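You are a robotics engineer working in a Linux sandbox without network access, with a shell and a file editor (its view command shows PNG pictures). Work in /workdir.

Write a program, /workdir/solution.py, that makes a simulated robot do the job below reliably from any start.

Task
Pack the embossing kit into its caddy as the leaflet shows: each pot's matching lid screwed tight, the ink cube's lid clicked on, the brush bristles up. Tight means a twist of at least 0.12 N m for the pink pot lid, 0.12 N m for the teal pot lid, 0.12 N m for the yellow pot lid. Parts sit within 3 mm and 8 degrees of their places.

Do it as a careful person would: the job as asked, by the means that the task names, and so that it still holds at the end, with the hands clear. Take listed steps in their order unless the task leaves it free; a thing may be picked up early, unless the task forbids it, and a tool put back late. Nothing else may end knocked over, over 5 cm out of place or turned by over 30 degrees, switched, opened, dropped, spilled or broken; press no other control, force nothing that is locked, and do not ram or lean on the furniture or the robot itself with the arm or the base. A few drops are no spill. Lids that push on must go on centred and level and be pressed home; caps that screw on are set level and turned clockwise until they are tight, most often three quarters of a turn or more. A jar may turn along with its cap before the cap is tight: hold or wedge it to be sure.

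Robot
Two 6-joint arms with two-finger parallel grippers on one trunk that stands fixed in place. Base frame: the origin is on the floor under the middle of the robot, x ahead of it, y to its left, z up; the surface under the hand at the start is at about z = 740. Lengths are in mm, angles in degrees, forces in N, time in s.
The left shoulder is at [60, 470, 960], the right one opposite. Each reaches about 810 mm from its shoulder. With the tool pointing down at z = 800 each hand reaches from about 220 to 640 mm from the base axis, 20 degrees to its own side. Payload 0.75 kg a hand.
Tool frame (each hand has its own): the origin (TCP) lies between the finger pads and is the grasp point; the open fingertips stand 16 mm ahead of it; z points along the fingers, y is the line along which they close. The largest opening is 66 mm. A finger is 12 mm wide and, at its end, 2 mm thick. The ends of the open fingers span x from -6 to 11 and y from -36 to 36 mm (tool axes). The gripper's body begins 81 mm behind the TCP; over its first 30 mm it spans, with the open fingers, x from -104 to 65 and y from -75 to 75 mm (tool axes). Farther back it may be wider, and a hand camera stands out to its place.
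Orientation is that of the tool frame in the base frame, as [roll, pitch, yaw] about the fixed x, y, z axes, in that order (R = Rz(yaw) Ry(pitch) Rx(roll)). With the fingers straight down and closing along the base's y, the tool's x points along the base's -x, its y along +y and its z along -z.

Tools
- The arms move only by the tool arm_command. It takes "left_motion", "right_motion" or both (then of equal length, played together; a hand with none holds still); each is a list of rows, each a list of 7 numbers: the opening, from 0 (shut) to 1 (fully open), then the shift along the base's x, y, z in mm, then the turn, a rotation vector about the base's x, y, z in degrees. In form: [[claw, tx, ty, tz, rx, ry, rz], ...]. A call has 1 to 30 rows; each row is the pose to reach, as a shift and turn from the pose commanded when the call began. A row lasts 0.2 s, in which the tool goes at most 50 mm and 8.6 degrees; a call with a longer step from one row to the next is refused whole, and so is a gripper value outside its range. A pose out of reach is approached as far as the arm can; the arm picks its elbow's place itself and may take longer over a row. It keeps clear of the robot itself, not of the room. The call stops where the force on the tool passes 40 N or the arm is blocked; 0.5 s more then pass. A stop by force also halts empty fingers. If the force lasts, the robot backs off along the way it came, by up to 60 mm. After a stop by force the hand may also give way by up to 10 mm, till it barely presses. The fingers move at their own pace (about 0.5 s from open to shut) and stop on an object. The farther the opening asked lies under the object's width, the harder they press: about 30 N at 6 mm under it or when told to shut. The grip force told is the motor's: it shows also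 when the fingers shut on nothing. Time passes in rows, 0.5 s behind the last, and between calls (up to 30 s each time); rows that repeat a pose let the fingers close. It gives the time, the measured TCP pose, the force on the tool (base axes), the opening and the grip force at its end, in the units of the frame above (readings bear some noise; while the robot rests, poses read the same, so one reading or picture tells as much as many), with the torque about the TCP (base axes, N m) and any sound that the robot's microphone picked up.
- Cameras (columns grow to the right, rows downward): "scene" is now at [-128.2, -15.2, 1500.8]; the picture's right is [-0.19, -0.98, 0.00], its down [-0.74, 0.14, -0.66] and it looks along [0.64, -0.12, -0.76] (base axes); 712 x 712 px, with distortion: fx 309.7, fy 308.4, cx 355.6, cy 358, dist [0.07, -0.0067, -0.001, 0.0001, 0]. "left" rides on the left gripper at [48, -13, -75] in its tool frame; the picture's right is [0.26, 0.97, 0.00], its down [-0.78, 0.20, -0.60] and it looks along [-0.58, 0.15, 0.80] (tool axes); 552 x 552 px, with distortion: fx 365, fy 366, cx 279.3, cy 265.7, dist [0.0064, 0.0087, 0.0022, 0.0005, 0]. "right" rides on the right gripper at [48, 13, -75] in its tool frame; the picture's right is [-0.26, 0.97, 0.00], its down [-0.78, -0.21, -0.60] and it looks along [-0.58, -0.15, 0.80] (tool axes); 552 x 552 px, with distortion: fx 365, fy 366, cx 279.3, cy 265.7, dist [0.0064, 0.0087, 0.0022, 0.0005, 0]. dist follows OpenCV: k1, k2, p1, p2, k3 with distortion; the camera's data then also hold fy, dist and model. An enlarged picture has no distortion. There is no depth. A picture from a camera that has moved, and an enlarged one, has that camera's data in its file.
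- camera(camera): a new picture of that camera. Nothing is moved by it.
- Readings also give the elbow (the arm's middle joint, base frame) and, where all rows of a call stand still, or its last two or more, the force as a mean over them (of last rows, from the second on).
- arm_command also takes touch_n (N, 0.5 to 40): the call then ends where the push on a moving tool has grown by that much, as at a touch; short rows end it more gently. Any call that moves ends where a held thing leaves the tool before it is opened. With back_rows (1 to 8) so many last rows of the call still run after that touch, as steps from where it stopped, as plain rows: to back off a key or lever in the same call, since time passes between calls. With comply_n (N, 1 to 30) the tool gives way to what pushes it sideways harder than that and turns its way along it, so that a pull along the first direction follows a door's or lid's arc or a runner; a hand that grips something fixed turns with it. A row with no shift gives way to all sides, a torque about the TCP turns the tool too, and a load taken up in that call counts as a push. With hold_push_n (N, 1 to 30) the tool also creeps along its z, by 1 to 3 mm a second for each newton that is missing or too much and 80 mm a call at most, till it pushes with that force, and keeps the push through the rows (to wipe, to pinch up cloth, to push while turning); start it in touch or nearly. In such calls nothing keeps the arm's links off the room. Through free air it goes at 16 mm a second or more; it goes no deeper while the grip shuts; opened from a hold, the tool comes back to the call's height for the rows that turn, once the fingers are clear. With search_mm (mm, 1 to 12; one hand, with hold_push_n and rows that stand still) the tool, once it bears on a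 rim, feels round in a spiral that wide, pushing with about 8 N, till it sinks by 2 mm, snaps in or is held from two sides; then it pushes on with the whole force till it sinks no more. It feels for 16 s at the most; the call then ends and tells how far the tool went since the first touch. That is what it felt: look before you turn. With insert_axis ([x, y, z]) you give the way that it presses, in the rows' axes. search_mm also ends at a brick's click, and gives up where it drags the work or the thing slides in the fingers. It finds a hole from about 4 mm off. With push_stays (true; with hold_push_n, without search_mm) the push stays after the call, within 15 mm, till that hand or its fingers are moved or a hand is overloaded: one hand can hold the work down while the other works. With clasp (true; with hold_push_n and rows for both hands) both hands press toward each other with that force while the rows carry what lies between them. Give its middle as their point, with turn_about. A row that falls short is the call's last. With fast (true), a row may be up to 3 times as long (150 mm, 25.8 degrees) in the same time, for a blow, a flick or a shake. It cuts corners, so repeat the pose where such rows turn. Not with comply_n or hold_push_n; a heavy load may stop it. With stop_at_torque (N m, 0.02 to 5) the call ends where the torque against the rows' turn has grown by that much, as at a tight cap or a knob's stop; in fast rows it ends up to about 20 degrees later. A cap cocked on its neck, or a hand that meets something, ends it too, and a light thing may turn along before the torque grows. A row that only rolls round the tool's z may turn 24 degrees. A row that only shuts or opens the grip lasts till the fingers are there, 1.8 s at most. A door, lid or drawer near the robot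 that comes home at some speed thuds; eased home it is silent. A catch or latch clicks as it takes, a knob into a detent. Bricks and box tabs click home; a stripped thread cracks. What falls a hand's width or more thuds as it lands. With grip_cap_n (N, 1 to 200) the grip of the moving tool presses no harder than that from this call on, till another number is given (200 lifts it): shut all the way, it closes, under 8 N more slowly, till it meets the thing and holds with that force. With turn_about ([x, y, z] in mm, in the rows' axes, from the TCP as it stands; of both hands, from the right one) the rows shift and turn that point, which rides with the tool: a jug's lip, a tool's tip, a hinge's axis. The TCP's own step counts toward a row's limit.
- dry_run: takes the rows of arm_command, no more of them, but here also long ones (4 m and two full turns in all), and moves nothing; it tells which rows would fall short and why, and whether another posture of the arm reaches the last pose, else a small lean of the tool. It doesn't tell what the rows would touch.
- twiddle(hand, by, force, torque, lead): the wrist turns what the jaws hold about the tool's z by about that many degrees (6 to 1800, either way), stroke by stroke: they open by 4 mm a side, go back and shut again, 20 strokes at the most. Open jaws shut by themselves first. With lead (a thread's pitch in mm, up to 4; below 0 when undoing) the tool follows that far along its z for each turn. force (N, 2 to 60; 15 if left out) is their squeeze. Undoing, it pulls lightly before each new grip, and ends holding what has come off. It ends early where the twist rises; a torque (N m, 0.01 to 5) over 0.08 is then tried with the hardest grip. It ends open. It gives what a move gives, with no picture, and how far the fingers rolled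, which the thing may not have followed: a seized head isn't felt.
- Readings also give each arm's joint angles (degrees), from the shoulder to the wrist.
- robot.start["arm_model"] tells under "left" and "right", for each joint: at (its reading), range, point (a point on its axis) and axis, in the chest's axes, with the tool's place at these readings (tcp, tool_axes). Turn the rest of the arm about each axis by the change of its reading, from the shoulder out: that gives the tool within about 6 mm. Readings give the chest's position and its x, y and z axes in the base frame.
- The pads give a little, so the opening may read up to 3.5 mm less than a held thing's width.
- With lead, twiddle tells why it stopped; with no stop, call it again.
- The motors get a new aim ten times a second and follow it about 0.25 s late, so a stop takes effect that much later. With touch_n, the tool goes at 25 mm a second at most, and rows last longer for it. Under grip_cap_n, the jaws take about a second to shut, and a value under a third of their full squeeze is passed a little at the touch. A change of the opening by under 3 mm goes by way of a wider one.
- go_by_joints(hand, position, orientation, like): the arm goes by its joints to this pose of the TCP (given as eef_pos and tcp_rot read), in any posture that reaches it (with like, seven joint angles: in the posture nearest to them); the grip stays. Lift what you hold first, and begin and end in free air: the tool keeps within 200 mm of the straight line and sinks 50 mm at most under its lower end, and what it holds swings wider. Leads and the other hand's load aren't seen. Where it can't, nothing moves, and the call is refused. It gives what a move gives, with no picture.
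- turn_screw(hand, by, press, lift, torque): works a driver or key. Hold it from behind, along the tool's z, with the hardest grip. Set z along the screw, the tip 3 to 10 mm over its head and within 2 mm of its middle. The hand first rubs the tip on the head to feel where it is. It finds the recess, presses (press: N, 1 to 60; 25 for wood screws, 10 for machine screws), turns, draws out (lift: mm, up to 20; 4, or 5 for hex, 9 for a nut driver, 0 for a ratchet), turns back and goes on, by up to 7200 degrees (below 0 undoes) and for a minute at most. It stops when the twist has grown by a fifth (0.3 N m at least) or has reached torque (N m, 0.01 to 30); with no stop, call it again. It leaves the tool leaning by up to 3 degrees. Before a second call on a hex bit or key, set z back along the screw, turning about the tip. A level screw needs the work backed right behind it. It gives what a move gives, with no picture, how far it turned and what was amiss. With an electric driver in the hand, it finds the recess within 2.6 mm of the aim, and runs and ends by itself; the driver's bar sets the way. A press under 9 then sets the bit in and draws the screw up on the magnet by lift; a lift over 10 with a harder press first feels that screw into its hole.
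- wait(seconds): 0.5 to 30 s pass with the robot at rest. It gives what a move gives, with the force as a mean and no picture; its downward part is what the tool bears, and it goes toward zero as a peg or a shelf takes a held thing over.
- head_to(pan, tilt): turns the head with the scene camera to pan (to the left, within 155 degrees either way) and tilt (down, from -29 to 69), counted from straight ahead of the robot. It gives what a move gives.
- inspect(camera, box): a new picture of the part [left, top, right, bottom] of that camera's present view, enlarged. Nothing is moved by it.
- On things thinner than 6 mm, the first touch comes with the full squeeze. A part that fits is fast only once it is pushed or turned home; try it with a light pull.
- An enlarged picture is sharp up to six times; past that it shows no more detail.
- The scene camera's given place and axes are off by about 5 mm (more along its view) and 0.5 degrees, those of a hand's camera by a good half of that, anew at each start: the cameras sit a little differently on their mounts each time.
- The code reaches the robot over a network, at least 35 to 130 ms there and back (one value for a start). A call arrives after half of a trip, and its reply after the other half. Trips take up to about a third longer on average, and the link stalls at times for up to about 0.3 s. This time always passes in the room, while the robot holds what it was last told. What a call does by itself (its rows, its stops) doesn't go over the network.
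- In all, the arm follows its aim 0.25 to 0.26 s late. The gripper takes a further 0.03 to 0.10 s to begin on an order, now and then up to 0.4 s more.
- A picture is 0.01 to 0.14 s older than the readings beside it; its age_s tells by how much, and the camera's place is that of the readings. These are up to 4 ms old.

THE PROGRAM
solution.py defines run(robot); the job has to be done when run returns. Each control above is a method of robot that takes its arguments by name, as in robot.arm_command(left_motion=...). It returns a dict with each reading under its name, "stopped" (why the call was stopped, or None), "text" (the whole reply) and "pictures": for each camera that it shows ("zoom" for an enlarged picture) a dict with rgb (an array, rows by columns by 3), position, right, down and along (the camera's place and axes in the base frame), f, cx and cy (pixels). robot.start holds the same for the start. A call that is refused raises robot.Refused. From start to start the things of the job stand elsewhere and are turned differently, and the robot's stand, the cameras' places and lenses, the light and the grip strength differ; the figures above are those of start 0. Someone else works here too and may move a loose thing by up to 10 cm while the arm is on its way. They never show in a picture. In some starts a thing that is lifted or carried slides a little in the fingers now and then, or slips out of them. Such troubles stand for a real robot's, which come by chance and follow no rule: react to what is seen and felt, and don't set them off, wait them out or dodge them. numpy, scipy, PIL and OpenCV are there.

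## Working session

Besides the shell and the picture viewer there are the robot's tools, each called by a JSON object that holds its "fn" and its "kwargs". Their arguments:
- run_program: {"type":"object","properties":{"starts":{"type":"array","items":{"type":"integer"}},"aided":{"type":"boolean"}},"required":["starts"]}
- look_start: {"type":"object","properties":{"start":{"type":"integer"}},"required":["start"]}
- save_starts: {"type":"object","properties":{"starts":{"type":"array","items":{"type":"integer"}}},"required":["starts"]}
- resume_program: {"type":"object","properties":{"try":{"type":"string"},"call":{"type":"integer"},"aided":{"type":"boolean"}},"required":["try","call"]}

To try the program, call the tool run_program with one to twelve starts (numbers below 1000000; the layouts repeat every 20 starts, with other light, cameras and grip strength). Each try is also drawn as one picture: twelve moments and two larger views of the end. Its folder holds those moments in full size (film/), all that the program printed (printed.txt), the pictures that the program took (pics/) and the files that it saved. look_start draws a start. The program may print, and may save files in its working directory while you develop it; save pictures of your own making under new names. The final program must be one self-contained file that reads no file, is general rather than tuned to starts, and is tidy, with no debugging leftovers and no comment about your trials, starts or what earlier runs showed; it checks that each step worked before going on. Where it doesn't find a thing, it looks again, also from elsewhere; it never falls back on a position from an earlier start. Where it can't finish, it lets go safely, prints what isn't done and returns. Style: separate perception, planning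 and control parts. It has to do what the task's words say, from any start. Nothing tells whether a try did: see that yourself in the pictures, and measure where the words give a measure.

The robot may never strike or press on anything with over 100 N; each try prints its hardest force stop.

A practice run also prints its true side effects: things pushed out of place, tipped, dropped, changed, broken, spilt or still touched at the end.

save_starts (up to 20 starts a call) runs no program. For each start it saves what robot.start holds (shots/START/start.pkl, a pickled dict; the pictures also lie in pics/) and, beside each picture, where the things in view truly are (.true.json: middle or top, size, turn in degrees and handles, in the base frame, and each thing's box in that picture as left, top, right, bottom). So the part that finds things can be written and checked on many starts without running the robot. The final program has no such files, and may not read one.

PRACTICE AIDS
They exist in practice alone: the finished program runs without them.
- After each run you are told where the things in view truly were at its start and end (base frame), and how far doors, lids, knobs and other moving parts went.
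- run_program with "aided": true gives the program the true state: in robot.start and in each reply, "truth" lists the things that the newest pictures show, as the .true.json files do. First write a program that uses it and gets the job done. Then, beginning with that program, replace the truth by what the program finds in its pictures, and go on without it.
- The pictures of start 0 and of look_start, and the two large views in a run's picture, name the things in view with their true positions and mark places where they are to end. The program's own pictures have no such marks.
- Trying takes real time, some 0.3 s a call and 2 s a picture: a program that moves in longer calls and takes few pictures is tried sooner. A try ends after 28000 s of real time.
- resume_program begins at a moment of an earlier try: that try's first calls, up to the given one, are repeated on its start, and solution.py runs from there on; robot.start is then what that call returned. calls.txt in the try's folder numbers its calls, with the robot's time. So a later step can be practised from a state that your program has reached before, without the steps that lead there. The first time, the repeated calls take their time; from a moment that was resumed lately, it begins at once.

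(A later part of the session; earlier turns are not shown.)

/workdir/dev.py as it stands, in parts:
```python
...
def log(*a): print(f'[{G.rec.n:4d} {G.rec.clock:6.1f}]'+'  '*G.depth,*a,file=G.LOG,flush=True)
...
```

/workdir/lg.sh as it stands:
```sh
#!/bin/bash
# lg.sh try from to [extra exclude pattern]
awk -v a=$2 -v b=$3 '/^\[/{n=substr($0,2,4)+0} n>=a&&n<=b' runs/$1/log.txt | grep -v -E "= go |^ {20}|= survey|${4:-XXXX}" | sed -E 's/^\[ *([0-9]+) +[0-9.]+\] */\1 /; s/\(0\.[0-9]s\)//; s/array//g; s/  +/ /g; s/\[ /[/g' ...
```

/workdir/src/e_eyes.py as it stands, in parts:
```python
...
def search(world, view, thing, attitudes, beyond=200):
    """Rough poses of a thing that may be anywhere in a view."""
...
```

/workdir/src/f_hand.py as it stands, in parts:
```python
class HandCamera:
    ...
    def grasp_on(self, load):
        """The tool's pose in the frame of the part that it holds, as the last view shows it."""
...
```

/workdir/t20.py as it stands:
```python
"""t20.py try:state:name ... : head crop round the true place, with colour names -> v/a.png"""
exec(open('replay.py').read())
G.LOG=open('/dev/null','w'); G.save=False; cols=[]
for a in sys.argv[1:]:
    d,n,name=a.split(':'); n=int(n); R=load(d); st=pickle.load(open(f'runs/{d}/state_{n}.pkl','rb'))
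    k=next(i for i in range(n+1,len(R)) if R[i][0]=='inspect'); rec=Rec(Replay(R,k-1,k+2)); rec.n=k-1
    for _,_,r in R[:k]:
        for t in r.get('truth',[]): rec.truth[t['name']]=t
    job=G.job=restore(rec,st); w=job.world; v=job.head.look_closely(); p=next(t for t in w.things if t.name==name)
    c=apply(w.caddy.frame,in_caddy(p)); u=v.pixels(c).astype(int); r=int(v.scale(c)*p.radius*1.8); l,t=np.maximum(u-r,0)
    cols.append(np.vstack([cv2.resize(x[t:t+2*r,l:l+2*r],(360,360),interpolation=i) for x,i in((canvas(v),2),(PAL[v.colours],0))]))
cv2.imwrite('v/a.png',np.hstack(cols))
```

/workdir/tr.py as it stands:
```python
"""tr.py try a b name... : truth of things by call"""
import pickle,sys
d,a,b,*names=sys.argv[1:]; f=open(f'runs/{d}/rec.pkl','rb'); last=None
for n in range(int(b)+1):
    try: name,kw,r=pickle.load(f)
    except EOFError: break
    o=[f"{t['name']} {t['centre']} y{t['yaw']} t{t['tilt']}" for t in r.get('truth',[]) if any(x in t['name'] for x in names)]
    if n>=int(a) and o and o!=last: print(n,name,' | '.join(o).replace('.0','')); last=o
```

{"fn": "run_program", "kwargs": {"starts": [63,67,68,69,71,72], "aided": true}}

```text
start 63: the program ran to its end; ended at 1270 s after 720 calls; force stops 0; side effects: none; picture: runs/053_start63/film.png
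truly, at the start (base frame, mm): kit caddy middle [463.0, 40.0, 760.0], turned 92.0 degrees; pink powder pot middle [421.0, 282.0, 773.0], turned 116.0 degrees; teal powder pot middle [613.0, 256.0, 768.0], turned 171.0 degrees; yellow powder pot middle [525.0, 392.0, 764.0], turned 125.0 degrees; mini ink cube middle [328.0, 83.0, 763.0], turned -83.0 degrees; dusting brush middle [472.0, -319.0, 803.0], turned 91.0 degrees; pink pot lid middle [581.0, -110.0, 755.0], turned 73.0 degrees; teal pot lid middle [423.0, -413.0, 746.0], turned 50.0 degrees; yellow pot lid middle [360.0, -260.0, 755.0], turned 91.0 degrees; ink cube lid middle [581.0, -223.0, 755.0], turned -106.0 degrees; embossing kit project board middle [451.0, -4.0, 744.0], turned -89.0 degrees; brush stand middle [472.0, -319.0, 760.0], turned -89.0 degrees
truly, at the end (base frame, mm): kit caddy middle [462.0, 40.0, 760.0], turned 91.0 degrees; pink powder pot middle [432.0, -31.0, 780.0], turned -92.0 degrees; teal powder pot middle [431.0, 40.0, 780.0], turned 84.0 degrees; yellow powder pot middle [429.0, 110.0, 780.0], turned -22.0 degrees; mini ink cube middle [496.0, 6.0, 770.0], turned -179.0 degrees; dusting brush middle [493.0, 111.0, 805.0], turned -46.0 degrees; pink pot lid middle [432.0, -31.0, 801.0], turned -75.0 degrees; teal pot lid middle [431.0, 40.0, 801.0], turned 172.0 degrees; yellow pot lid middle [429.0, 110.0, 801.0], turned -170.0 degrees; ink cube lid middle [496.0, 6.0, 784.0], turned -178.0 degrees; brush stand middle [470.0, -319.0, 760.0], turned -89.0 degrees
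Setback: the yellow pot is not where it was
injected pink lid
Setback: the pink lid is not between the fingers
injected ink cube lid
Setback: the ink cube lid is not between the fingers
injected brush
Setback: the brush is not between the fingers
The kit is packed.
calls 720 clock 1269.6 cpu 74

start 67: the program ran to its end; ended at 2371 s after 1455 calls; force stops 0; side effects: none; picture: runs/053_start67/film.png
truly, at the start (base frame, mm): kit caddy middle [441.0, -21.0, 760.0], turned 153.0 degrees; pink powder pot middle [577.0, 166.0, 773.0], turned 43.0 degrees; teal powder pot middle [322.0, 183.0, 773.0], turned 145.0 degrees; yellow powder pot middle [432.0, 280.0, 773.0], turned 70.0 degrees; mini ink cube middle [619.0, 253.0, 760.0], turned -85.0 degrees; dusting brush middle [470.0, -340.0, 803.0], turned 90.0 degrees; pink pot lid middle [471.0, -269.0, 755.0], turned 163.0 degrees; teal pot lid middle [400.0, -225.0, 755.0], turned -142.0 degrees; yellow pot lid middle [587.0, -226.0, 755.0], turned -100.0 degrees; ink cube lid middle [459.0, -414.0, 746.0], turned 150.0 degrees; embossing kit project board middle [455.0, -25.0, 744.0], turned -90.0 degrees; brush stand middle [470.0, -340.0, 760.0], turned -90.0 degrees
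truly, at the end (base frame, mm): kit caddy middle [442.0, -21.0, 760.0], turned 152.0 degrees; pink powder pot middle [489.0, -81.0, 780.0], turned -139.0 degrees; teal powder pot middle [427.0, -48.0, 780.0], turned 48.0 degrees; yellow powder pot middle [365.0, -15.0, 780.0], turned -69.0 degrees; mini ink cube middle [524.0, 194.0, 763.0], turned -60.0 degrees; dusting brush middle [471.0, -339.0, 803.0], turned 90.0 degrees; pink pot lid middle [489.0, -81.0, 801.0], turned 33.0 degrees; teal pot lid middle [493.0, -1.0, 777.0], turned -9.0 degrees; yellow pot lid middle [365.0, -15.0, 801.0], turned 102.0 degrees; ink cube lid middle [459.0, -414.0, 746.0], turned 150.0 degrees; brush stand middle [471.0, -339.0, 760.0], turned -90.0 degrees
injected pink lid
Setback: the pink lid is not between the fingers
Setback: the pink lid does not go in
Setback: the pink lid does not go in
Setback: the pink lid does not go in
Setback: the pink lid does not go in
Setback: the pink lid does not go in
Setback: the pink lid does not go in
Setback: the pink lid does not go in
Setback: the pink lid does not go in
injected teal lid
Setback: the teal lid is not between the fingers
Setback: the teal lid is not where it was
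Setback: the teal lid is not where it was
Setback: the teal lid is not where it was
Setback: the teal lid is not between the fingers
Setback: the teal lid is not where it was
Setback: the teal lid is not where it was
Setback: the teal lid is not where it was
Setback: the teal lid is not between the fingers
Setback: the teal lid is not where it was
Setback: the teal lid is not where it was
Setback: the teal lid is not where it was
injected yellow lid
Setback: the yellow lid is not between the fingers
Setback: the hand has no room at the ink cube
Setback: the ink cube does not go in
Setback: the ink cube does not go in
Setback: the ink cube does not go in
Setback: the hand has no room at the ink cube
Setback: the ink cube does not go in
Setback: the hand has no room at the ink cube
Setback: the ink cube does not go in
Setback: the ink cube does not go in
Setback: the ink cube does not go in
Setback: the ink cube does not go in
Setback: the ink cube does not go in
Setback: the ink cube keeps sliding in the fingers
Setback: the hand has no room at the ink cube
Setback: the hand has no room at the ink cube
Setback: the ink cube does not go in
Setback: the ink cube does not go in
Setback: the ink cube does not go in
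Setback: the hand has no room at the ink cube
Not done: teal lid, ink cube, ink cube lid, brush.
calls 1455 clock 2370.5 cpu 166

start 68: the program ran to its end; ended at 2005 s after 1162 calls; force stops 0; side effects: none; picture: runs/053_start68/film.png
truly, at the start (base frame, mm): kit caddy middle [502.0, -54.0, 760.0], turned -90.0 degrees; pink powder pot middle [344.0, -38.0, 773.0], turned -126.0 degrees; teal powder pot middle [402.0, 277.0, 773.0], turned 107.0 degrees; yellow powder pot middle [557.0, 275.0, 773.0], turned 51.0 degrees; mini ink cube middle [451.0, 210.0, 763.0], turned 37.0 degrees; dusting brush middle [484.0, -369.0, 803.0], turned 90.0 degrees; pink pot lid middle [501.0, -198.0, 755.0], turned 0.0 degrees; teal pot lid middle [478.0, -287.0, 755.0], turned -179.0 degrees; yellow pot lid middle [405.0, -245.0, 755.0], turned -159.0 degrees; ink cube lid middle [581.0, -366.0, 755.0], turned 154.0 degrees; embossing kit project board middle [470.0, -54.0, 744.0], turned -90.0 degrees; brush stand middle [484.0, -369.0, 760.0], turned -90.0 degrees
truly, at the end (base frame, mm): kit caddy middle [502.0, -46.0, 760.0], turned -91.0 degrees; pink powder pot middle [535.0, 23.0, 780.0], turned -165.0 degrees; teal powder pot middle [533.0, -48.0, 780.0], turned -157.0 degrees; yellow powder pot middle [532.0, -118.0, 780.0], turned -122.0 degrees; mini ink cube middle [470.0, -9.0, 770.0], turned 179.0 degrees; dusting brush middle [468.0, -116.0, 805.0], turned 119.0 degrees; pink pot lid middle [535.0, 23.0, 801.0], turned 133.0 degrees; teal pot lid middle [533.0, -48.0, 801.0], turned 57.0 degrees; yellow pot lid middle [532.0, -118.0, 801.0], turned -72.0 degrees; ink cube lid middle [470.0, -9.0, 784.0], turned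 -91.0 degrees; brush stand middle [482.0, -369.0, 760.0], turned -90.0 degrees
injected pink pot
Setback: the pink pot is not between the fingers
injected teal pot
Setback: the teal pot is not between the fingers
injected teal lid
Setback: the teal lid is not between the fingers
injected yellow lid
Setback: the yellow lid is not between the fingers
injected ink cube
Setback: the ink cube is not between the fingers
injected brush
Setback: the brush is not between the fingers
Setback: the brush is not between the fingers
Setback: the brush is not where it was
The kit is packed.
calls 1162 clock 2004.2 cpu 113

start 69: the program ran to its end; ended at 1469 s after 818 calls; force stops 0; side effects: none; picture: runs/053_start69/film.png
truly, at the start (base frame, mm): kit caddy middle [437.0, -25.0, 760.0], turned -90.0 degrees; pink powder pot middle [511.0, 384.0, 760.0], turned 178.0 degrees; teal powder pot middle [434.0, 306.0, 773.0], turned -12.0 degrees; yellow powder pot middle [543.0, 239.0, 773.0], turned 176.0 degrees; mini ink cube middle [337.0, 240.0, 763.0], turned 159.0 degrees; dusting brush middle [420.0, -340.0, 803.0], turned 90.0 degrees; pink pot lid middle [282.0, -432.0, 746.0], turned -177.0 degrees; teal pot lid middle [313.0, -102.0, 755.0], turned 58.0 degrees; yellow pot lid middle [513.0, -276.0, 755.0], turned 35.0 degrees; ink cube lid middle [287.0, -232.0, 755.0], turned -71.0 degrees; embossing kit project board middle [405.0, -25.0, 744.0], turned -90.0 degrees; brush stand middle [420.0, -340.0, 760.0], turned -90.0 degrees
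truly, at the end (base frame, mm): kit caddy middle [436.0, -25.0, 760.0], turned -91.0 degrees; pink powder pot middle [467.0, 45.0, 780.0], turned 79.0 degrees; teal powder pot middle [467.0, -25.0, 780.0], turned 159.0 degrees; yellow powder pot middle [466.0, -96.0, 780.0], turned 107.0 degrees; mini ink cube middle [403.0, 12.0, 770.0], turned 89.0 degrees; dusting brush middle [402.0, -94.0, 805.0], turned 74.0 degrees; pink pot lid middle [467.0, 45.0, 801.0], turned 147.0 degrees; teal pot lid middle [467.0, -25.0, 801.0], turned -159.0 degrees; yellow pot lid middle [466.0, -96.0, 801.0], turned -133.0 degrees; ink cube lid middle [403.0, 12.0, 784.0], turned 89.0 degrees; brush stand middle [420.0, -340.0, 760.0], turned -90.0 degrees; teal t-shirt middle [609.0, -528.0, 776.0], its own corners (two of the hem, then the upper outer ends) [[605.0, -449.0, 745.0], [613.0, -521.0, 745.0], [511.0, -577.0, 745.0], [686.0, -473.0, 745.0]], the middle of its top edge [586.0, -612.0, 749.0], 20% lying open; shirt basket middle [600.0, -525.0, 765.0], turned -180.0 degrees
injected pink pot
Setback: the pink pot is not between the fingers
Setback: the pink pot is not where it was
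injected teal pot
Setback: the teal pot is not between the fingers
injected teal lid
Setback: the teal lid is not between the fingers
injected ink cube
Setback: the ink cube is not between the fingers
injected ink cube lid
Setback: the ink cube lid is not between the fingers
The kit is packed.
calls 818 clock 1468.2 cpu 89

start 71: the program ran to its end; ended at 1510 s after 905 calls; force stops 0; side effects: none; picture: runs/053_start71/film.png
truly, at the start (base frame, mm): kit caddy middle [512.0, 23.0, 760.0], turned -90.0 degrees; pink powder pot middle [368.0, 97.0, 773.0], turned 22.0 degrees; teal powder pot middle [485.0, 169.0, 773.0], turned -90.0 degrees; yellow powder pot middle [494.0, 311.0, 773.0], turned -112.0 degrees; mini ink cube middle [402.0, 280.0, 763.0], turned 141.0 degrees; dusting brush middle [498.0, -293.0, 803.0], turned 90.0 degrees; pink pot lid middle [350.0, -92.0, 755.0], turned -33.0 degrees; teal pot lid middle [382.0, 24.0, 755.0], turned 134.0 degrees; yellow pot lid middle [414.0, -299.0, 755.0], turned 120.0 degrees; ink cube lid middle [620.0, -169.0, 755.0], turned -176.0 degrees; embossing kit project board middle [480.0, 22.0, 744.0], turned -90.0 degrees; brush stand middle [498.0, -293.0, 760.0], turned -90.0 degrees
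truly, at the end (base frame, mm): kit caddy middle [512.0, 22.0, 760.0], turned -89.0 degrees; pink powder pot middle [474.0, 55.0, 784.0], turned 12.0 degrees; teal powder pot middle [543.0, 22.0, 780.0], turned -152.0 degrees; yellow powder pot middle [544.0, -49.0, 780.0], turned 103.0 degrees; mini ink cube middle [402.0, 279.0, 763.0], turned 141.0 degrees; dusting brush middle [479.0, -49.0, 805.0], turned 163.0 degrees; pink pot lid middle [350.0, -92.0, 755.0], turned -33.0 degrees; teal pot lid middle [543.0, 22.0, 801.0], turned -117.0 degrees; yellow pot lid middle [544.0, -49.0, 801.0], turned 77.0 degrees; ink cube lid middle [619.0, -169.0, 755.0], turned -176.0 degrees; brush stand middle [497.0, -293.0, 760.0], turned -90.0 degrees
injected pink pot
Setback: the pink pot is not between the fingers
Setback: the pink pot is not where it was
Setback: the pink pot is not where it was
Setback: the pink pot is not where it was
Setback: the pink pot is not where it was
Setback: the pink pot is not where it was
Setback: the pink pot is not where it was
Setback: the pink pot is not where it was
Setback: the pink pot is not where it was
Setback: the pink pot is not where it was
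Setback: the pink pot is not where it was
Setback: the pink pot is not where it was
injected teal pot
Setback: the teal pot is not between the fingers
injected yellow pot
Setback: the yellow pot is not between the fingers
injected yellow lid
Setback: the yellow lid is not between the fingers
Setback: the ink cube can't be brought to its place
Setback: the ink cube can't be brought to its place
Setback: the ink cube can't be brought to its place
Setback: the ink cube can't be brought to its place
Setback: the ink cube can't be brought to its place
Setback: the ink cube can't be brought to its place
Setback: the ink cube can't be brought to its place
Setback: the ink cube can't be brought to its place
Setback: the ink cube can't be brought to its place
Setback: the ink cube can't be brought to its place
Setback: the ink cube can't be brought to its place
Setback: the ink cube can't be brought to its place
injected brush
Setback: the brush is not between the fingers
Not done: pink pot, pink lid, ink cube, ink cube lid.
calls 905 clock 1509.3 cpu 132

start 72: the program ran to its end; ended at 1654 s after 977 calls; force stops 0; side effects: none; picture: runs/053_start72/film.png
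truly, at the start (base frame, mm): kit caddy middle [487.0, -75.0, 760.0], turned -90.0 degrees; pink powder pot middle [338.0, 152.0, 773.0], turned 147.0 degrees; teal powder pot middle [439.0, 225.0, 773.0], turned -140.0 degrees; yellow powder pot middle [365.0, 0.0, 773.0], turned 59.0 degrees; mini ink cube middle [595.0, 245.0, 763.0], turned -109.0 degrees; dusting brush middle [470.0, -390.0, 803.0], turned 90.0 degrees; pink pot lid middle [475.0, -250.0, 755.0], turned -151.0 degrees; teal pot lid middle [380.0, -401.0, 755.0], turned -86.0 degrees; yellow pot lid middle [369.0, -147.0, 755.0], turned 154.0 degrees; ink cube lid middle [558.0, -241.0, 755.0], turned 124.0 degrees; embossing kit project board middle [455.0, -75.0, 744.0], turned -90.0 degrees; brush stand middle [470.0, -390.0, 760.0], turned -90.0 degrees
truly, at the end (base frame, mm): kit caddy middle [484.0, -64.0, 760.0], turned -91.0 degrees; pink powder pot middle [516.0, 5.0, 780.0], turned 24.0 degrees; teal powder pot middle [515.0, -64.0, 780.0], turned 176.0 degrees; yellow powder pot middle [513.0, -134.0, 780.0], turned -100.0 degrees; mini ink cube middle [451.0, -27.0, 770.0], turned 179.0 degrees; dusting brush middle [450.0, -133.0, 805.0], turned -166.0 degrees; pink pot lid middle [516.0, 5.0, 801.0], turned -81.0 degrees; teal pot lid middle [515.0, -64.0, 801.0], turned 145.0 degrees; yellow pot lid middle [561.0, -89.0, 768.0], turned 135.0 degrees; ink cube lid middle [451.0, -27.0, 784.0], turned 179.0 degrees; brush stand middle [469.0, -390.0, 760.0], turned -90.0 degrees
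injected pink pot
Setback: the pink pot is not between the fingers
injected teal pot
Setback: the teal pot is not between the fingers
injected yellow pot
injected pink lid
Setback: the pink lid is not between the fingers
injected teal lid
Setback: the teal lid is not between the fingers
injected yellow lid
Setback: the yellow lid is not between the fingers
Setback: the yellow lid is not where it was
Setback: the yellow lid is not where it was
Setback: the yellow lid is not where it was
Setback: the yellow lid is not where it was
Setback: the yellow lid is not where it was
Setback: the yellow lid is not where it was
Setback: the yellow lid is not where it was
Setback: the yellow lid is not where it was
Setback: the yellow lid is not where it was
Setback: the hand has no room at the yellow lid
Setback: the yellow lid is not where it was
injected ink cube
Setback: the ink cube is not between the fingers
Not done: yellow lid.
calls 977 clock 1653.6 cpu 125
```

```bash
cd /workdir; cat > sm.sh <<'EOF'
#!/bin/bash
# sm.sh try from to name: short log for one part
awk -v a=$2 -v b=$3 '/^\[/{n=substr($0,2,4)+0} n>=a&&n<=b' runs/$1/log.txt | grep -E "!!| aim | put |let_go|measure|^ {20}$4  |${5:-XXXX}" | sed -E 's/^\[ *([0-9]+) +[0-9.]+\] */\1 /; s/\([0-9]\.[0-9]s\)//; s/array//g; s/  +/ /g; s/\[ /[/g' | cut -c1-${W:-170}
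EOF
chmod +x sm.sh; grep INJ runs/053_start{67,71,72}/log.txt | sed 's/  */ /g' | cut -c10-150; ./sm.sh 053_start67 150 270 "pink lid" | head -40
```

```text
start67/log.txt:[ 167 320.6] !! INJECTED drop of pink lid row 12 of 21 (array([ 499., -172., 755.]), 141.0, 180)
start67/log.txt:[ 610 1050.1] !! INJECTED drop of teal lid row 14 of 17 (array([491., -1., 777.]), -8.0, 90)
start67/log.txt:[ 724 1280.6] !! INJECTED drop of yellow lid row 6 of 9 (array([365., -16., 805.]), -75.0, 0)
start71/log.txt:[ 71 201.4] !! INJECTED drop of pink pot row 8 of 15 (array([479., 54., 784.]), 12.0, 62)
start71/log.txt:[ 155 407.7] !! INJECTED drop of teal pot row 17 of 21 (array([561., 61., 791.]), -92.0, 90)
start71/log.txt:[ 244 551.7] !! INJECTED drop of yellow pot row 5 of 17 (array([439., 192., 773.]), -130.0, 0)
start71/log.txt:[ 591 1071.0] !! INJECTED drop of yellow lid row 8 of 28 (array([ 447., -250., 755.]), 141.0, 0)
start71/log.txt:[ 870 1457.2] !! INJECTED drop of brush row 7 of 23 (array([ 502., -256., 798.]), 102.0, 0)
start72/log.txt:[ 74 199.8] !! INJECTED drop of pink pot row 5 of 17 (array([359., 120., 773.]), 136.0, 0)
start72/log.txt:[ 124 282.7] !! INJECTED drop of teal pot row 14 of 30 (array([380., 155., 769.]), -82.0, 90)
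start72/log.txt:[ 182 380.0] !! INJECTED drop of yellow pot row 3 of 6 (array([364., 0., 778.]), 60.0, 0)
start72/log.txt:[ 220 438.2] !! INJECTED drop of pink lid row 5 of 9 (array([476., -43., 777.]), -29.0, 180)
start72/log.txt:[ 510 879.3] !! INJECTED drop of teal lid row 12 of 30 (array([ 440., -337., 755.]), -61.0, 0)
start72/log.txt:[ 720 1205.4] !! INJECTED drop of yellow lid row 6 of 9 (array([560., -90., 769.]), 133.0, 131)
start72/log.txt:[ 873 1498.5] !! INJECTED drop of ink cube row 19 of 23 (array([441., -27., 785.]), -90.0, 0)
 pink lid at [461.4 -267.3 755. ] lean 0.0 ERR [-1.9 -0.9 0.3] tilt 0
154 aim right Hold(pink lid,right,pitch 0,cost 0.4) 3
156 = measure pink lid sup 0.94 like 0.99 shown 1.00 doubt 0.01 at [462.5 -266.4 755.2] lean 0.0 ERR [-2.5 -2.1 0.5] tilt 0 
166 put right None
167 !! INJECTED drop of pink lid row 12 of 21 (([499., -172., 755.]), 141.0, 180)
168 !! put the pink lid is not between the fingers
 pink lid at [489. -169.8 755. ] lean 180.0 ERR [-1. -1. 0.3] tilt 180
173 aim right Hold(pink lid,right,pitch 130,cost 4.6) 3
175 = measure pink lid sup 0.94 like 0.80 shown 1.00 doubt 0.02 at [487.4 -163.9 755.4] lean 179.9 ERR [3.1 -5.5 0.6] tilt 180 
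184 put right <[334.3 -123.6 770.5] lean 90>
200 = let_go true (([330., -102., 755.]), -28.0, 180) in caddy [62.13 122.56 -5. ] rel 330.0 turned 0 
 pink lid at [320.4 -101.2 755. ] lean 180.0 ERR [-1.7 0.8 0.1] tilt 180
206 aim right Hold(pink lid,right,pitch 130,cost 4.7) 3
209 = measure pink lid sup 0.78 like 0.80 shown 1.00 doubt 0.00 at [318.5 -101.7 755.3] lean 179.9 ERR [-0.3 2.1 0.5] tilt 180 
217 put right <[334.3 -123.6 770.5] lean 90>
231 = let_go true (([347., -121., 771.]), 53.0, 94) in caddy [38.36 131.78 11. ] rel 249.0 turned 0 
 pink lid at [337.1 -120.3 770.5] lean 90.1 ERR [-1.6 1.1 -0.4] tilt 94
237 aim right Hold(pink lid,right,pitch -50,cost 2.8) 3
240 = measure pink lid sup 0.89 like 1.00 shown 1.00 doubt 0.00 at [337.4 -121.8 770.4] lean 90.1 ERR [-2.5 2.2 -0.5] tilt 94 
251 put right None
254 = measure pink pot sup 0.86 like 0.78 shown 0.72 doubt 0.00 at [476.9 -75.5 779.8] lean 0.0 ERR [0. -0.7 0. ] tilt 0 
263 !! put the pink lid does not go in
```

```bash
cd /workdir && W=190 ./lg.sh 053_start67 237 300 "home_in|come_down" | head -34; python tr.py 053_start67 254 264 "pink p" | cut -c1-150; ./sm.sh 053_start67 300 480 "XX" | grep -v measure | head -40; grep "= calibrate" runs/053_start67/log.txt | sed -n '6p;12p' | cut -c20-220
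```

```text
237 carry pink lid
237 aim right Hold(pink lid,right,pitch -50,cost 2.8) 3
240 = measure pink lid sup 0.89 like 1.00 shown 1.00 doubt 0.00 at [337.4 -121.8 770.4] lean 90.1 ERR [-2.5 2.2 -0.5] tilt 94 
240 pick right Hold(pink lid,right,pitch -50,cost 2.8) <[330.8 -114.5 777.4] lean 138>
248 = lower () left -0.3 miss [0.33 0.31 -0.15] turn [0.7 -0.7 0.3] F [-1.8 -4.7 3.8] 
249 = grip gap 41.7 force 33.0 
251 = grasp_on change [-0.1 0. -0.2 0.1 5.5 -0.3] sup [0.83, 0.84, 0.82, 0.82, 0.49, 0.75, 0.63] at [337.1 -122.3 790.8] lean 95.7 ERR [-2. 1.9 1. ] tilt 94 
251 put right None
254 = grasp_on change [1.2 0.1 -4.9 0.1 -2. -0.3] sup [0.24, 0.96, 0.96, 0.62, 0.62, 0.96, 0.09] at [501.2 -152.8 874.2] lean 1.6 ERR [-3.5 2.3 2.5] tilt 1 
254 = measure pink pot sup 0.86 like 0.78 shown 0.72 doubt 0.00 at [476.9 -75.5 779.8] lean 0.0 ERR [0. -0.7 0. ] tilt 0 
254 hover right <[476.9 -75.5 800.8] lean 0> <[480.9 -85.9 809.5] lean 124> 19
256 = grasp_on change [0.1 -0. -0.2 0. 0. -0. ] sup [0.38, 0.96, 0.96, 0.71, 0.6, 0.96, 0.44] at [476.7 -76.2 820.5] lean 0.3 ERR [-6.5 5.8 1.7] tilt 1 
257 = lower (14,) left 14.0 miss [-0.11 -0.13 13.97] turn [-0.1 0. -0. ] F [-7.3 -3.8 4.5] 
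260 = lower () left 11.3 miss [1.37 1.61 11.25] turn [0.5 0.2 -0.4] F [-3. -0.2 9.2] 
261 = press 3.0 at [476.6 -74.5 805.7] F [-5.1 -3. 8.8] M [-0.12 -0.13 -0.2 ] q [27. 53. 69. 61. 64. -113.] 
263 = lower () left 10.6 miss [0.92 1.66 10.54] turn [0.5 0.3 -0.1] F [-2.6 -1.8 12.1] 
263 !! put the pink lid does not go in
263 STEP
265 carry_on right
271 = grasp_on change [1.4 -0.1 -1.3 -0.2 3.5 0.3] sup [0.24, 0.88, 0.89, 0.87, 0.44, 0.83, 0.63] at [329.7 -124.2 801.8] lean 96.7 ERR [0. 3.1 7.9] tilt 94 
271 put right None
274 = grasp_on change [-1.7 0.1 1.5 0. -2.8 -0. ] sup [0.27, 0.96, 0.96, 0.63, 0.5, 0.96, 0.07] at [501.4 -154.2 872.3] lean 2.3 ERR [-4.5 3.4 2.6] tilt 2 
274 = measure pink pot sup 0.86 like 0.82 shown 0.72 doubt 0.00 at [477.4 -75.1 779.9] lean 0.0 ERR [-0.4 0.2 0.1] tilt 0 
274 hover right <[477.4 -75.1 800.9] lean 0> <[478.9 -79.4 808.1] lean 123> 19
276 = grasp_on change [-0.1 0. 0.2 0. -0.1 -0. ] sup [0.38, 0.96, 0.96, 0.63, 0.42, 0.96, 0.44] at [478.6 -75. 820.3] lean 0.3 ERR [-6. 6.3 1.5] tilt 1 
277 = lower (14,) left 14.1 miss [-0.47 -0.12 14.12] turn [-0.7 -0.1 0.3] F [-5.4 -2.2 4.7] 
284 = lower () left 10.7 miss [1.52 1.05 10.68] turn [-0.2 -0.2 -0.3] F [-12.6 -7.7 11.6] 
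285 = press 3.0 at [477.5 -75.3 805.4] F [-2.5 -2.2 7.6] M [-0.01 -0.11 -0.22] q [26. 53. 70. 61. 63. -114.] 
287 = lower () left 10.4 miss [0.35 1.68 10.36] turn [-0.3 -0.1 0. ] F [-0.2 -0.7 13.6] 
287 !! put the pink lid does not go in
287 STEP
289 carry_on right
295 = grasp_on change [2. -0.1 -2.5 -0.1 2.9 0.1] sup [0.24, 0.91, 0.9, 0.59, 0.42, 0.87, 0.64] at [328.6 -124. 801.8] lean 96.9 ERR [0.2 3. 8.9] tilt 95 
295 put right None
254 camera pink powder pot [489, -81, 780] y-58 t0 | pink pot lid [510, -151, 872] y-47 t1
255 arm_command pink powder pot [489, -81, 780] y-58 t0 | pink pot lid [486, -73, 819] y-47 t1
257 arm_command pink powder pot [489, -81, 780] y-58 t0 | pink pot lid [487, -72, 813] y-47 t1
258 arm_command pink powder pot [489, -81, 780] y-58 t0 | pink pot lid [487, -72, 810] y-47 t1
259 arm_command pink powder pot [490, -80, 780] y-58 t0 | pink pot lid [488, -71, 810] y-47 t1
261 arm_command pink powder pot [489, -80, 780] y-58 t0 | pink pot lid [486, -71, 810] y-47 t0
262 arm_command pink powder pot [489, -80, 780] y-58 t0 | pink pot lid [487, -71, 810] y-47 t0
263 arm_command pink powder pot [489, -80, 780] y-58 t0 | pink pot lid [487, -71, 810] y-47 t1
264 arm_command pink powder pot [489, -80, 780] y-58 t0 | pink pot lid [488, -71, 810] y-47 t0
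310 !! put the pink lid does not go in
318 put right <[334.3 -123.6 770.5] lean 90>
332 !! put the pink lid does not go in
339 put right <[334.3 -123.6 770.5] lean 90>
351 !! put the pink lid does not go in
370 = let_go true (([355., -121., 770.]), 28.0, 90) in caddy [30.77 129.03 10. ] rel 274.0 turned 0 
374 aim right Hold(pink lid,right,pitch -50,cost 2.8) 3
386 put right None
398 !! put the pink lid does not go in
406 put right None
420 !! put the pink lid does not go in
428 put right None
442 !! put the pink lid does not go in
450 put right <[554.8 -323. 755. ] lean 0>
466 = let_go true (([567., -329., 755.]), 156.0, 0) in caddy [-251.66 218.57 -5. ] rel 146.0 turned 0 
472 aim right Hold(pink lid,right,pitch -10,cost 0.4) 3
 calibrate True sup 0.99 like 0.79 shown 0.95 doubt 0.00 errors [ 0.   0.1  0.  -0.7  1.8 -0.8 -3.   2.   1.1  3.1 -3.2 -6.8  0.2  0.2  0. ] worst 1.7 (0.5s)
 calibrate True sup 0.91 like 0.68 shown 1.00 doubt 0.00 errors [ 0.3  0.3 -0.9  0.9  1.6  2.5 -7.  -2.  -0.1  3.1 -1.8 -2.5 -0.4 -0.2  0.1] worst 3.1 (0.4s)
```

```bash
cd /workdir && cat > hov.py <<'EOF'
"""hov.py runs : error of the load at hover against its place, by pitch"""
import sys,re,glob,numpy as np,collections
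T=collections.defaultdict(list)
for a in sys.argv[1:]:
  for f in sorted(glob.glob(f'runs/{a}*/log.txt')):
    on=hov=False
    for l in open(f):
        m=re.search(r'\] +pick \w+ Hold\((.*?),(\w+),pitch (-?\d+)',l)
        if m: cur=m.groups()
        m=re.search(r'\] +put \w+ (\S+)',l)
        if m: on=m[1]=='None'; hov=False
        if re.search(r'\] +hover',l): hov=True
        m=re.search(r'^\[ *(\d+).*grasp_on.*ERR \[(.*?)\]',l)
        if m and on and hov:
            e=np.array(m[2].split(),float); last=[np.hypot(*e[:2]),e[2],0,f.split('/')[1][1:3]+'_'+f.split('/')[1][9:]+':'+m[1],cur[0]]; T[int(cur[2])].append(last); hov=False
        if '!!' in l and 'does not go in' in l and on: last[2]=1
for p in sorted(T):
    a=np.array([x[:3] for x in T[p]]); print(p,len(a),'med %.1f p90 %.1f'%(np.median(a[:,0]),np.percentile(a[:,0],90)),'z %.1f+-%.1f'%(a[:,1].mean(),a[:,1].std()),'miss',int(a[:,2].sum()),[(round(float(x[0]),1),x[2],x[3],x[4]) for x in sorted(T[p],reverse=True)[:3]])
EOF
python hov.py 044 046 047 048_start6[246] 048_start73 051 052 053
```

```text
-50 14 med 2.6 p90 8.7 z 1.0+-0.5 miss 7 [(9.6, 1, '53_67:300', 'pink lid'), (8.7, 1, '53_67:256', 'pink lid'), (8.7, 1, '53_67:276', 'pink lid')]
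-40 18 med 1.0 p90 1.7 z 0.5+-0.7 miss 0 [(2.2, 0, '48_62:147', 'yellow pot'), (1.8, 0, '47_51:144', 'yellow pot'), (1.7, 0, '46_48:106', 'teal pot')]
-30 22 med 0.7 p90 1.2 z 0.5+-0.7 miss 0 [(1.8, 0, '46_46:825', 'brush'), (1.6, 0, '53_63:589', 'ink cube'), (1.2, 0, '51_65:158', 'yellow pot')]
-20 84 med 1.0 p90 1.8 z 0.3+-0.8 miss 12 [(3.7, 0, '53_67:828', 'ink cube'), (2.9, 0, '53_67:1212', 'ink cube'), (2.8, 0, '53_67:1042', 'ink cube')]
-10 37 med 0.8 p90 1.5 z 0.3+-0.6 miss 0 [(1.8, 0, '47_51:897', 'ink cube lid'), (1.6, 0, '53_67:488', 'pink lid'), (1.6, 0, '47_58:450', 'yellow lid')]
0 60 med 0.9 p90 1.7 z 0.1+-1.1 miss 0 [(4.7, 0, '48_64:658', 'ink cube'), (3.7, 0, '48_64:663', 'ink cube'), (2.3, 0, '47_53:103', 'teal pot')]
10 9 med 1.0 p90 1.1 z -0.7+-1.2 miss 0 [(1.2, 0, '47_45:442', 'yellow lid'), (1.1, 0, '46_42:740', 'ink cube lid'), (1.0, 0, '47_55:342', 'teal lid')]
20 8 med 0.8 p90 1.1 z 0.6+-0.9 miss 0 [(1.2, 0, '47_54:780', 'ink cube lid'), (1.1, 0, '44_49:177', 'pink lid'), (1.1, 0, '46_48:905', 'ink cube')]
30 4 med 0.6 p90 1.1 z -0.5+-0.4 miss 0 [(1.2, 0, '46_44:195', 'pink lid'), (0.7, 0, '47_55:589', 'ink cube'), (0.4, 0, '48_64:181', 'pink lid')]
40 4 med 1.1 p90 41.5 z 7.6+-13.6 miss 0 [(58.8, 0, '53_72:793', 'yellow lid'), (1.2, 0, '51_65:530', 'yellow lid'), (1.1, 0, '44_49:70', 'pink pot')]
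50 2 med 0.7 p90 0.8 z -0.7+-0.8 miss 0 [(0.8, 0, '51_65:219', 'pink lid'), (0.6, 0, '51_65:375', 'teal lid')]
120 1 med 2.0 p90 2.0 z 0.3+-0.0 miss 0 [(2.0, 0, '53_72:238', 'pink lid')]
```

```bash
cd /workdir && ./sm.sh 053_start67 608 690 "teal lid" "grip" | head -36;  W=180 ./lg.sh 053_start67 800 900 "home_in|come_down|press|twist|let_go" | grep -A40 "carry ink cube" | head -44
```

```text
609 put right None
610 !! INJECTED drop of teal lid row 14 of 17 (([491., -1., 777.]), -8.0, 90)
611 !! put the teal lid is not between the fingers
 teal lid at [468.1 2.2 792.3] lean 90.2 ERR [10.7 4.5 15.5] tilt 90
616 aim right Hold(teal lid,right,pitch 50,cost 2.7) 3
619 !! measure the teal lid is not where it was
 teal lid at [468. 2.2 792.3] lean 90.2 ERR [10.8 4.6 15.5] tilt 90
624 aim right Hold(teal lid,right,pitch 50,cost 2.7) 3
626 !! measure the teal lid is not where it was
 teal lid at [468.1 2.2 792.3] lean 90.2 ERR [10.7 4.6 15.5] tilt 90
630 aim right Hold(teal lid,right,pitch 50,cost 2.7) 3
632 !! measure the teal lid is not where it was
 teal lid at [468. 2.2 792.3] lean 90.2 ERR [10.8 4.6 15.5] tilt 90
636 aim right Hold(teal lid,right,pitch 50,cost 2.7) 3
638 = measure teal lid sup 0.97 like -0.19 shown 1.00 doubt 0.37 at [470.9 -13.3 791.4] lean 90.1 ERR [1. 16.9 14.6] tilt 90 
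644 = grip gap 0.2 force 24.5 
644 !! pick the teal lid is not between the fingers
646 = grip gap 13.0 force 0.1 
 teal lid at [467.3 0.7 792.3] lean 90.2 ERR [10.3 4.9 15.5] tilt 90
652 aim right Hold(teal lid,right,pitch 50,cost 2.7) 3
655 !! measure the teal lid is not where it was
 teal lid at [467.3 0.7 792.3] lean 90.1 ERR [10.3 4.9 15.5] tilt 90
660 aim right Hold(teal lid,right,pitch 50,cost 2.7) 3
662 !! measure the teal lid is not where it was
 teal lid at [467.3 0.7 792.3] lean 90.2 ERR [10.3 4.8 15.5] tilt 90
666 aim right Hold(teal lid,right,pitch 50,cost 2.7) 3
668 !! measure the teal lid is not where it was
 teal lid at [467.2 0.7 792.3] lean 90.1 ERR [10.4 4.9 15.5] tilt 90
672 aim right Hold(teal lid,right,pitch 50,cost 2.7) 3
674 = measure teal lid sup 0.97 like -0.02 shown 1.00 doubt 0.36 at [470.5 -14.4 791.4] lean 90.1 ERR [0.5 16.8 14.6] tilt 90 
681 = grip gap 0.1 force 25.0 
681 !! pick the teal lid is not between the fingers
683 = grip gap 13.3 force 0.1 
 teal lid at [467.3 0.7 792.3] lean 90.2 ERR [10.3 4.9 15.5] tilt 90
689 aim right Hold(teal lid,right,pitch 50,cost 2.7) 3
817 carry ink cube
817 aim left Hold(ink cube,left,pitch -20,cost 1.8) 3
819 = measure ink cube sup 0.67 like 0.51 shown 1.00 doubt 0.00 at [611.9 253.1 759.1] lean 17.3 ERR [-3.8 0.7 0.1] tilt 17 
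819 pick left Hold(ink cube,left,pitch -20,cost 1.8) <[616.2 253.3 773.2] lean 177>
825 = lower () left -3.8 miss [-2.22 0.97 -3.76] turn [0.6 0.9 -0. ] F [-5. 3.1 3.6] 
826 = grip gap 38.8 force 32.8 
828 = grasp_on change [-1.1 0.2 -0.5 0.3 -1.4 0. ] sup [0.88, 0.88, 0.88, 0.88, 0.51, 0.88, 0.88] at [610.8 255.1 776.4] lean 16.5 ERR [-3.6 0.7 0.3] tilt 16 
828 put left None
828 !! put the hand has no room at the ink cube
828 STEP
828 carry_on left
833 = grasp_on change [0. -0. -0. 0. -0. 0.] sup [0.71, 0.88, 0.87, 0.87, 0.51, 0.87, 0.87] at [609.9 256. 775.7] lean 16.6 ERR [-3.8 0.8 0.7] tilt 16 
833 put left <[513.4 196.9 763.2] lean 0>
833 hover left <[513.4 196.9 763.2] lean 0> <[513.2 196.5 771.4] lean 162> 25
835 = grasp_on change [0. -0. 0.2 -0.2 0.3 0.1] sup [0.87, 0.87, 0.87, 0.87, 0.46, 0.87, 0.87] at [512. 197.3 785.9] lean 0.9 ERR [-1.9 -0.3 0.9] tilt 1 
836 = lower (20,) left 20.6 miss [-0.12 0.28 20.6 ] turn [0.3 0.4 -0. ] F [-7.5 6.4 4.2] 
843 = lower () left 0.8 miss [0.84 -0.43 0.84] turn [0.2 0.4 0.1] F [-9.7 7.6 5.8] 
845 = grip gap 51.6 force 0.1 
846 STEP
852 carry ink cube
852 aim left Hold(ink cube,left,pitch -20,cost 1.6) 3
854 = measure ink cube sup 0.88 like 0.32 shown 1.00 doubt 0.00 at [514.5 197. 763.2] lean 0.0 ERR [-2.5 -0.2 0.2] tilt 0 
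854 pick left Hold(ink cube,left,pitch -20,cost 1.6) <[514.4 196.9 777.9] lean 160>
859 = lower () left -0.2 miss [-0.16 -0.02 -0.2 ] turn [0.3 0.3 -0.2] F [-4.1 2.9 3.3] 
860 = grip gap 38.5 force 33.1 
862 = grasp_on change [-0.1 0.3 -0.6 0.3 -0.2 -0.4] sup [0.84, 0.84, 0.85, 0.84, 0.8, 0.84, 0.84] at [512.6 198.6 781.2] lean 0.5 ERR [-2.7 0.1 0.2] tilt 1 
862 put left None
864 = grasp_on change [0.2 0. -0.1 0.2 0.1 0.2] sup [0.58, 0.77, 0.78, 0.77, 0.5, 0.77, 0.77] at [460.1 3.6 865.6] lean 0.4 ERR [-0.6 0.9 -0.2] tilt 0 
864 = measure caddy sup 0.82 like 0.90 shown 0.19 doubt 0.00 at [428.3 -19.1 759.8] lean 0.0 yaw 152.2 TRUE (([440., -20., 760.]), 152.0, 0) 
864 hover left <[475.5 -6.7 770. ] lean 0> <[476.4 -6.4 789.8] lean 160> 25
866 = grasp_on change [-0.2 0. 0.2 -0.1 -0.2 -0.2] sup [0.63, 0.63, 0.64, 0.64, 0.28, 0.62, 0.85] at [478.6 -9.8 811.9] lean 1.4 ERR [-1.6 0.1 0.1] tilt 1 
868 = lower (20,) left 35.3 miss [1.65 -2.5 35.25] turn [-0.2 -0.6 0.1] F [-6.5 8.6 10. ] 
871 = lower () left 35.4 miss [0.92 -1.58 35.41] turn [0.4 -0.4 -0. ] F [-13.2 16.5 7.9] 
874 = lower () left 35.5 miss [1.68 -2.67 35.5 ] turn [0.5 -0.5 -0.1] F [6.3 -9.5 14.3] 
874 !! put the ink cube does not go in
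874 STEP
876 carry_on left
881 = grasp_on change [0.1 -0. -0.1 -0.1 0.4 0. ] sup [0.69, 0.84, 0.84, 0.84, 0.43, 0.84, 0.85] at [515. 194.6 789.4] lean 0.5 ERR [-2. 0.4 0.4] tilt 0 
881 put left None
883 = grasp_on change [0.1 0. -0.1 0.2 -0. 0.1] sup [0.48, 0.78, 0.78, 0.78, 0.48, 0.77, 0.77] at [459.6 4.1 865.6] lean 0.2 ERR [-0.2 1.7 -0.2] tilt 0 
883 = measure caddy sup 0.81 like 0.90 shown 0.19 doubt 0.00 at [428.3 -19. 759.8] lean 0.0 yaw 152.2 TRUE (([440., -20., 760.]), 152.0, 0) 
883 hover left <[475.5 -6.6 770. ] lean 0> <[476.6 -6.5 789.8] lean 160> 25
885 = grasp_on change [-0.1 0. 0.2 -0.1 -0.2 -0.1] sup [0.64, 0.63, 0.62, 0.62, 0.28, 0.61, 0.84] at [478.1 -9.1 811.7] lean 1.2 ERR [-1.4 0.7 -0.1] tilt 1 
887 = lower (20,) left 35.3 miss [2.11 -1.99 35.33] turn [-0.1 -0.4 -0.5] F [-5.1 8.2 10.2] 
```

```bash
cd /workdir && ./sm.sh 053_start71 70 90 "pink pot" | head; ./sm.sh 053_start72 718 860 "yellow lid" | uniq -f1 | head -40; for d in 67 71 72; do ls runs/053_start$d/state_* | sed 's/.*_//; s/.pkl//' | sort -n | tr '\n' ' '; echo; done; python t20.py "053_start67:619:teal lid" "053_start71:72:pink pot" "053_start72:721:yellow lid"
```

```text
70 put left None
71 !! INJECTED drop of pink pot row 8 of 15 (([479., 54., 784.]), 12.0, 62)
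72 !! put the pink pot is not between the fingers
 pink pot at [474.8 57.7 789.3] lean 102.4 ERR [-5.5 -5.5 5.2] tilt 62
77 aim left Hold(pink pot,left,pitch 50,cost 4.0) 3
79 !! measure the pink pot is not where it was
 pink pot at [476. 58.2 788.5] lean 102.5 ERR [-5.9 -4.2 4.4] tilt 62
83 aim left Hold(pink pot,left,pitch 50,cost 4.0) 3
85 !! measure the pink pot is not where it was
 pink pot at [474.9 58.4 789.4] lean 101.5 ERR [-6.2 -5.3 5.4] tilt 62
719 = measure yellow pot sup 0.74 like 0.73 shown 0.59 doubt 0.00 at [512.8 -141.7 780.2] lean 0.0 ERR [-0. -0. 0.2] tilt 0 
720 !! INJECTED drop of yellow lid row 6 of 9 (([560., -90., 769.]), 133.0, 131)
721 !! hover the yellow lid is not between the fingers
 yellow lid at [516.9 -96.4 792.4] lean 90.0 ERR [2.7 -38.7 23.5] tilt 131
728 aim right Hold(yellow lid,right,pitch -130,cost 6.2) 3
730 !! measure the yellow lid is not where it was
 yellow lid at [515.5 -97.5 792.3] lean 82.5 ERR [3.7 -40.2 23.4] tilt 131
734 aim right Hold(yellow lid,right,pitch 50,cost 4.2) 3
736 !! measure the yellow lid is not where it was
 yellow lid at [515.4 -97.5 792.3] lean 82.3 ERR [3.8 -40.3 23.4] tilt 131
740 aim right Hold(yellow lid,right,pitch 50,cost 4.1) 3
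742 !! measure the yellow lid is not where it was
 yellow lid at [515.5 -97.5 792.3] lean 82.5 ERR [3.8 -40.2 23.4] tilt 131
746 aim right Hold(yellow lid,right,pitch 50,cost 4.1) 3
748 !! measure the yellow lid is not where it was
 yellow lid at [515.4 -97.5 792.3] lean 83.3 ERR [3.8 -40.3 23.3] tilt 131
752 aim right Hold(yellow lid,right,pitch 50,cost 3.6) 3
754 !! measure the yellow lid is not where it was
 yellow lid at [516.9 -96.4 792.4] lean 90.0 ERR [2.7 -38.8 23.5] tilt 131
758 aim right Hold(yellow lid,right,pitch -130,cost 6.1) 3
760 !! measure the yellow lid is not where it was
 yellow lid at [515.4 -97.5 792.3] lean 82.1 ERR [3.8 -40.3 23.4] tilt 131
764 aim right Hold(yellow lid,right,pitch 50,cost 4.1) 3
766 !! measure the yellow lid is not where it was
 yellow lid at [515.5 -97.5 792.3] lean 83.5 ERR [3.8 -40.2 23.3] tilt 131
770 aim right Hold(yellow lid,right,pitch 50,cost 3.6) 3
772 !! measure the yellow lid is not where it was
 yellow lid at [515.4 -97.6 792.3] lean 82.3 ERR [3.8 -40.2 23.4] tilt 131
776 aim right Hold(yellow lid,right,pitch 50,cost 4.1) 3
778 !! measure the yellow lid is not where it was
 yellow lid at [515.7 -97.4 792.3] lean 83.7 ERR [3.7 -40. 23.3] tilt 131
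782 aim right Hold(yellow lid,right,pitch 50,cost 4.4) 3
784 = measure yellow lid sup 0.57 like 0.51 shown 0.46 doubt 0.53 at [509.5 -140.9 787.1] lean 69.7 ERR [47.2 -46.4 18.1] tilt 131 
784 aim right Hold(yellow lid,right,pitch 40,cost 1.9) 3
786 = measure yellow lid sup 0.65 like 0.82 shown 0.35 doubt 0.40 at [514.2 -140.8 786.2] lean 61.4 ERR [47.1 -41.7 17.2] tilt 131 
793 put right None
793 !! put the hand has no room at the yellow lid
800 put right <[340.8 -78.6 770.5] lean 90>
816 = let_go true (([560., -90., 769.]), 134.0, 132) in caddy [21. 75. 9.] rel 157.0 turned 0 
 yellow lid at [344.9 -76.5 770.5] lean 89.9 ERR [-18.3 -210.8 1.4] tilt 132
0 78 113 147 168 200 231 263 287 310 332 351 370 398 420 442 466 503 541 593 611 619 626 632 644 655 662 668 681 692 699 705 725 765 812 828 846 874 893 915 937 955 971 998 1019 1037 1059 1086 1111 1130 1151 1179 1201 1218 1242 1264 1287 1305 1323 1355 1376 1397 1417 1433 1452 
0 72 79 85 91 97 103 109 115 121 127 133 139 156 188 223 245 278 315 349 521 570 592 623 767 817 821 824 827 830 833 836 839 842 845 848 851 854 871 899 
0 75 104 126 165 199 221 253 293 443 490 512 543 645 702 721 730 736 742 748 754 760 766 772 778 793 816 848 856 874 900 932 971 
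```

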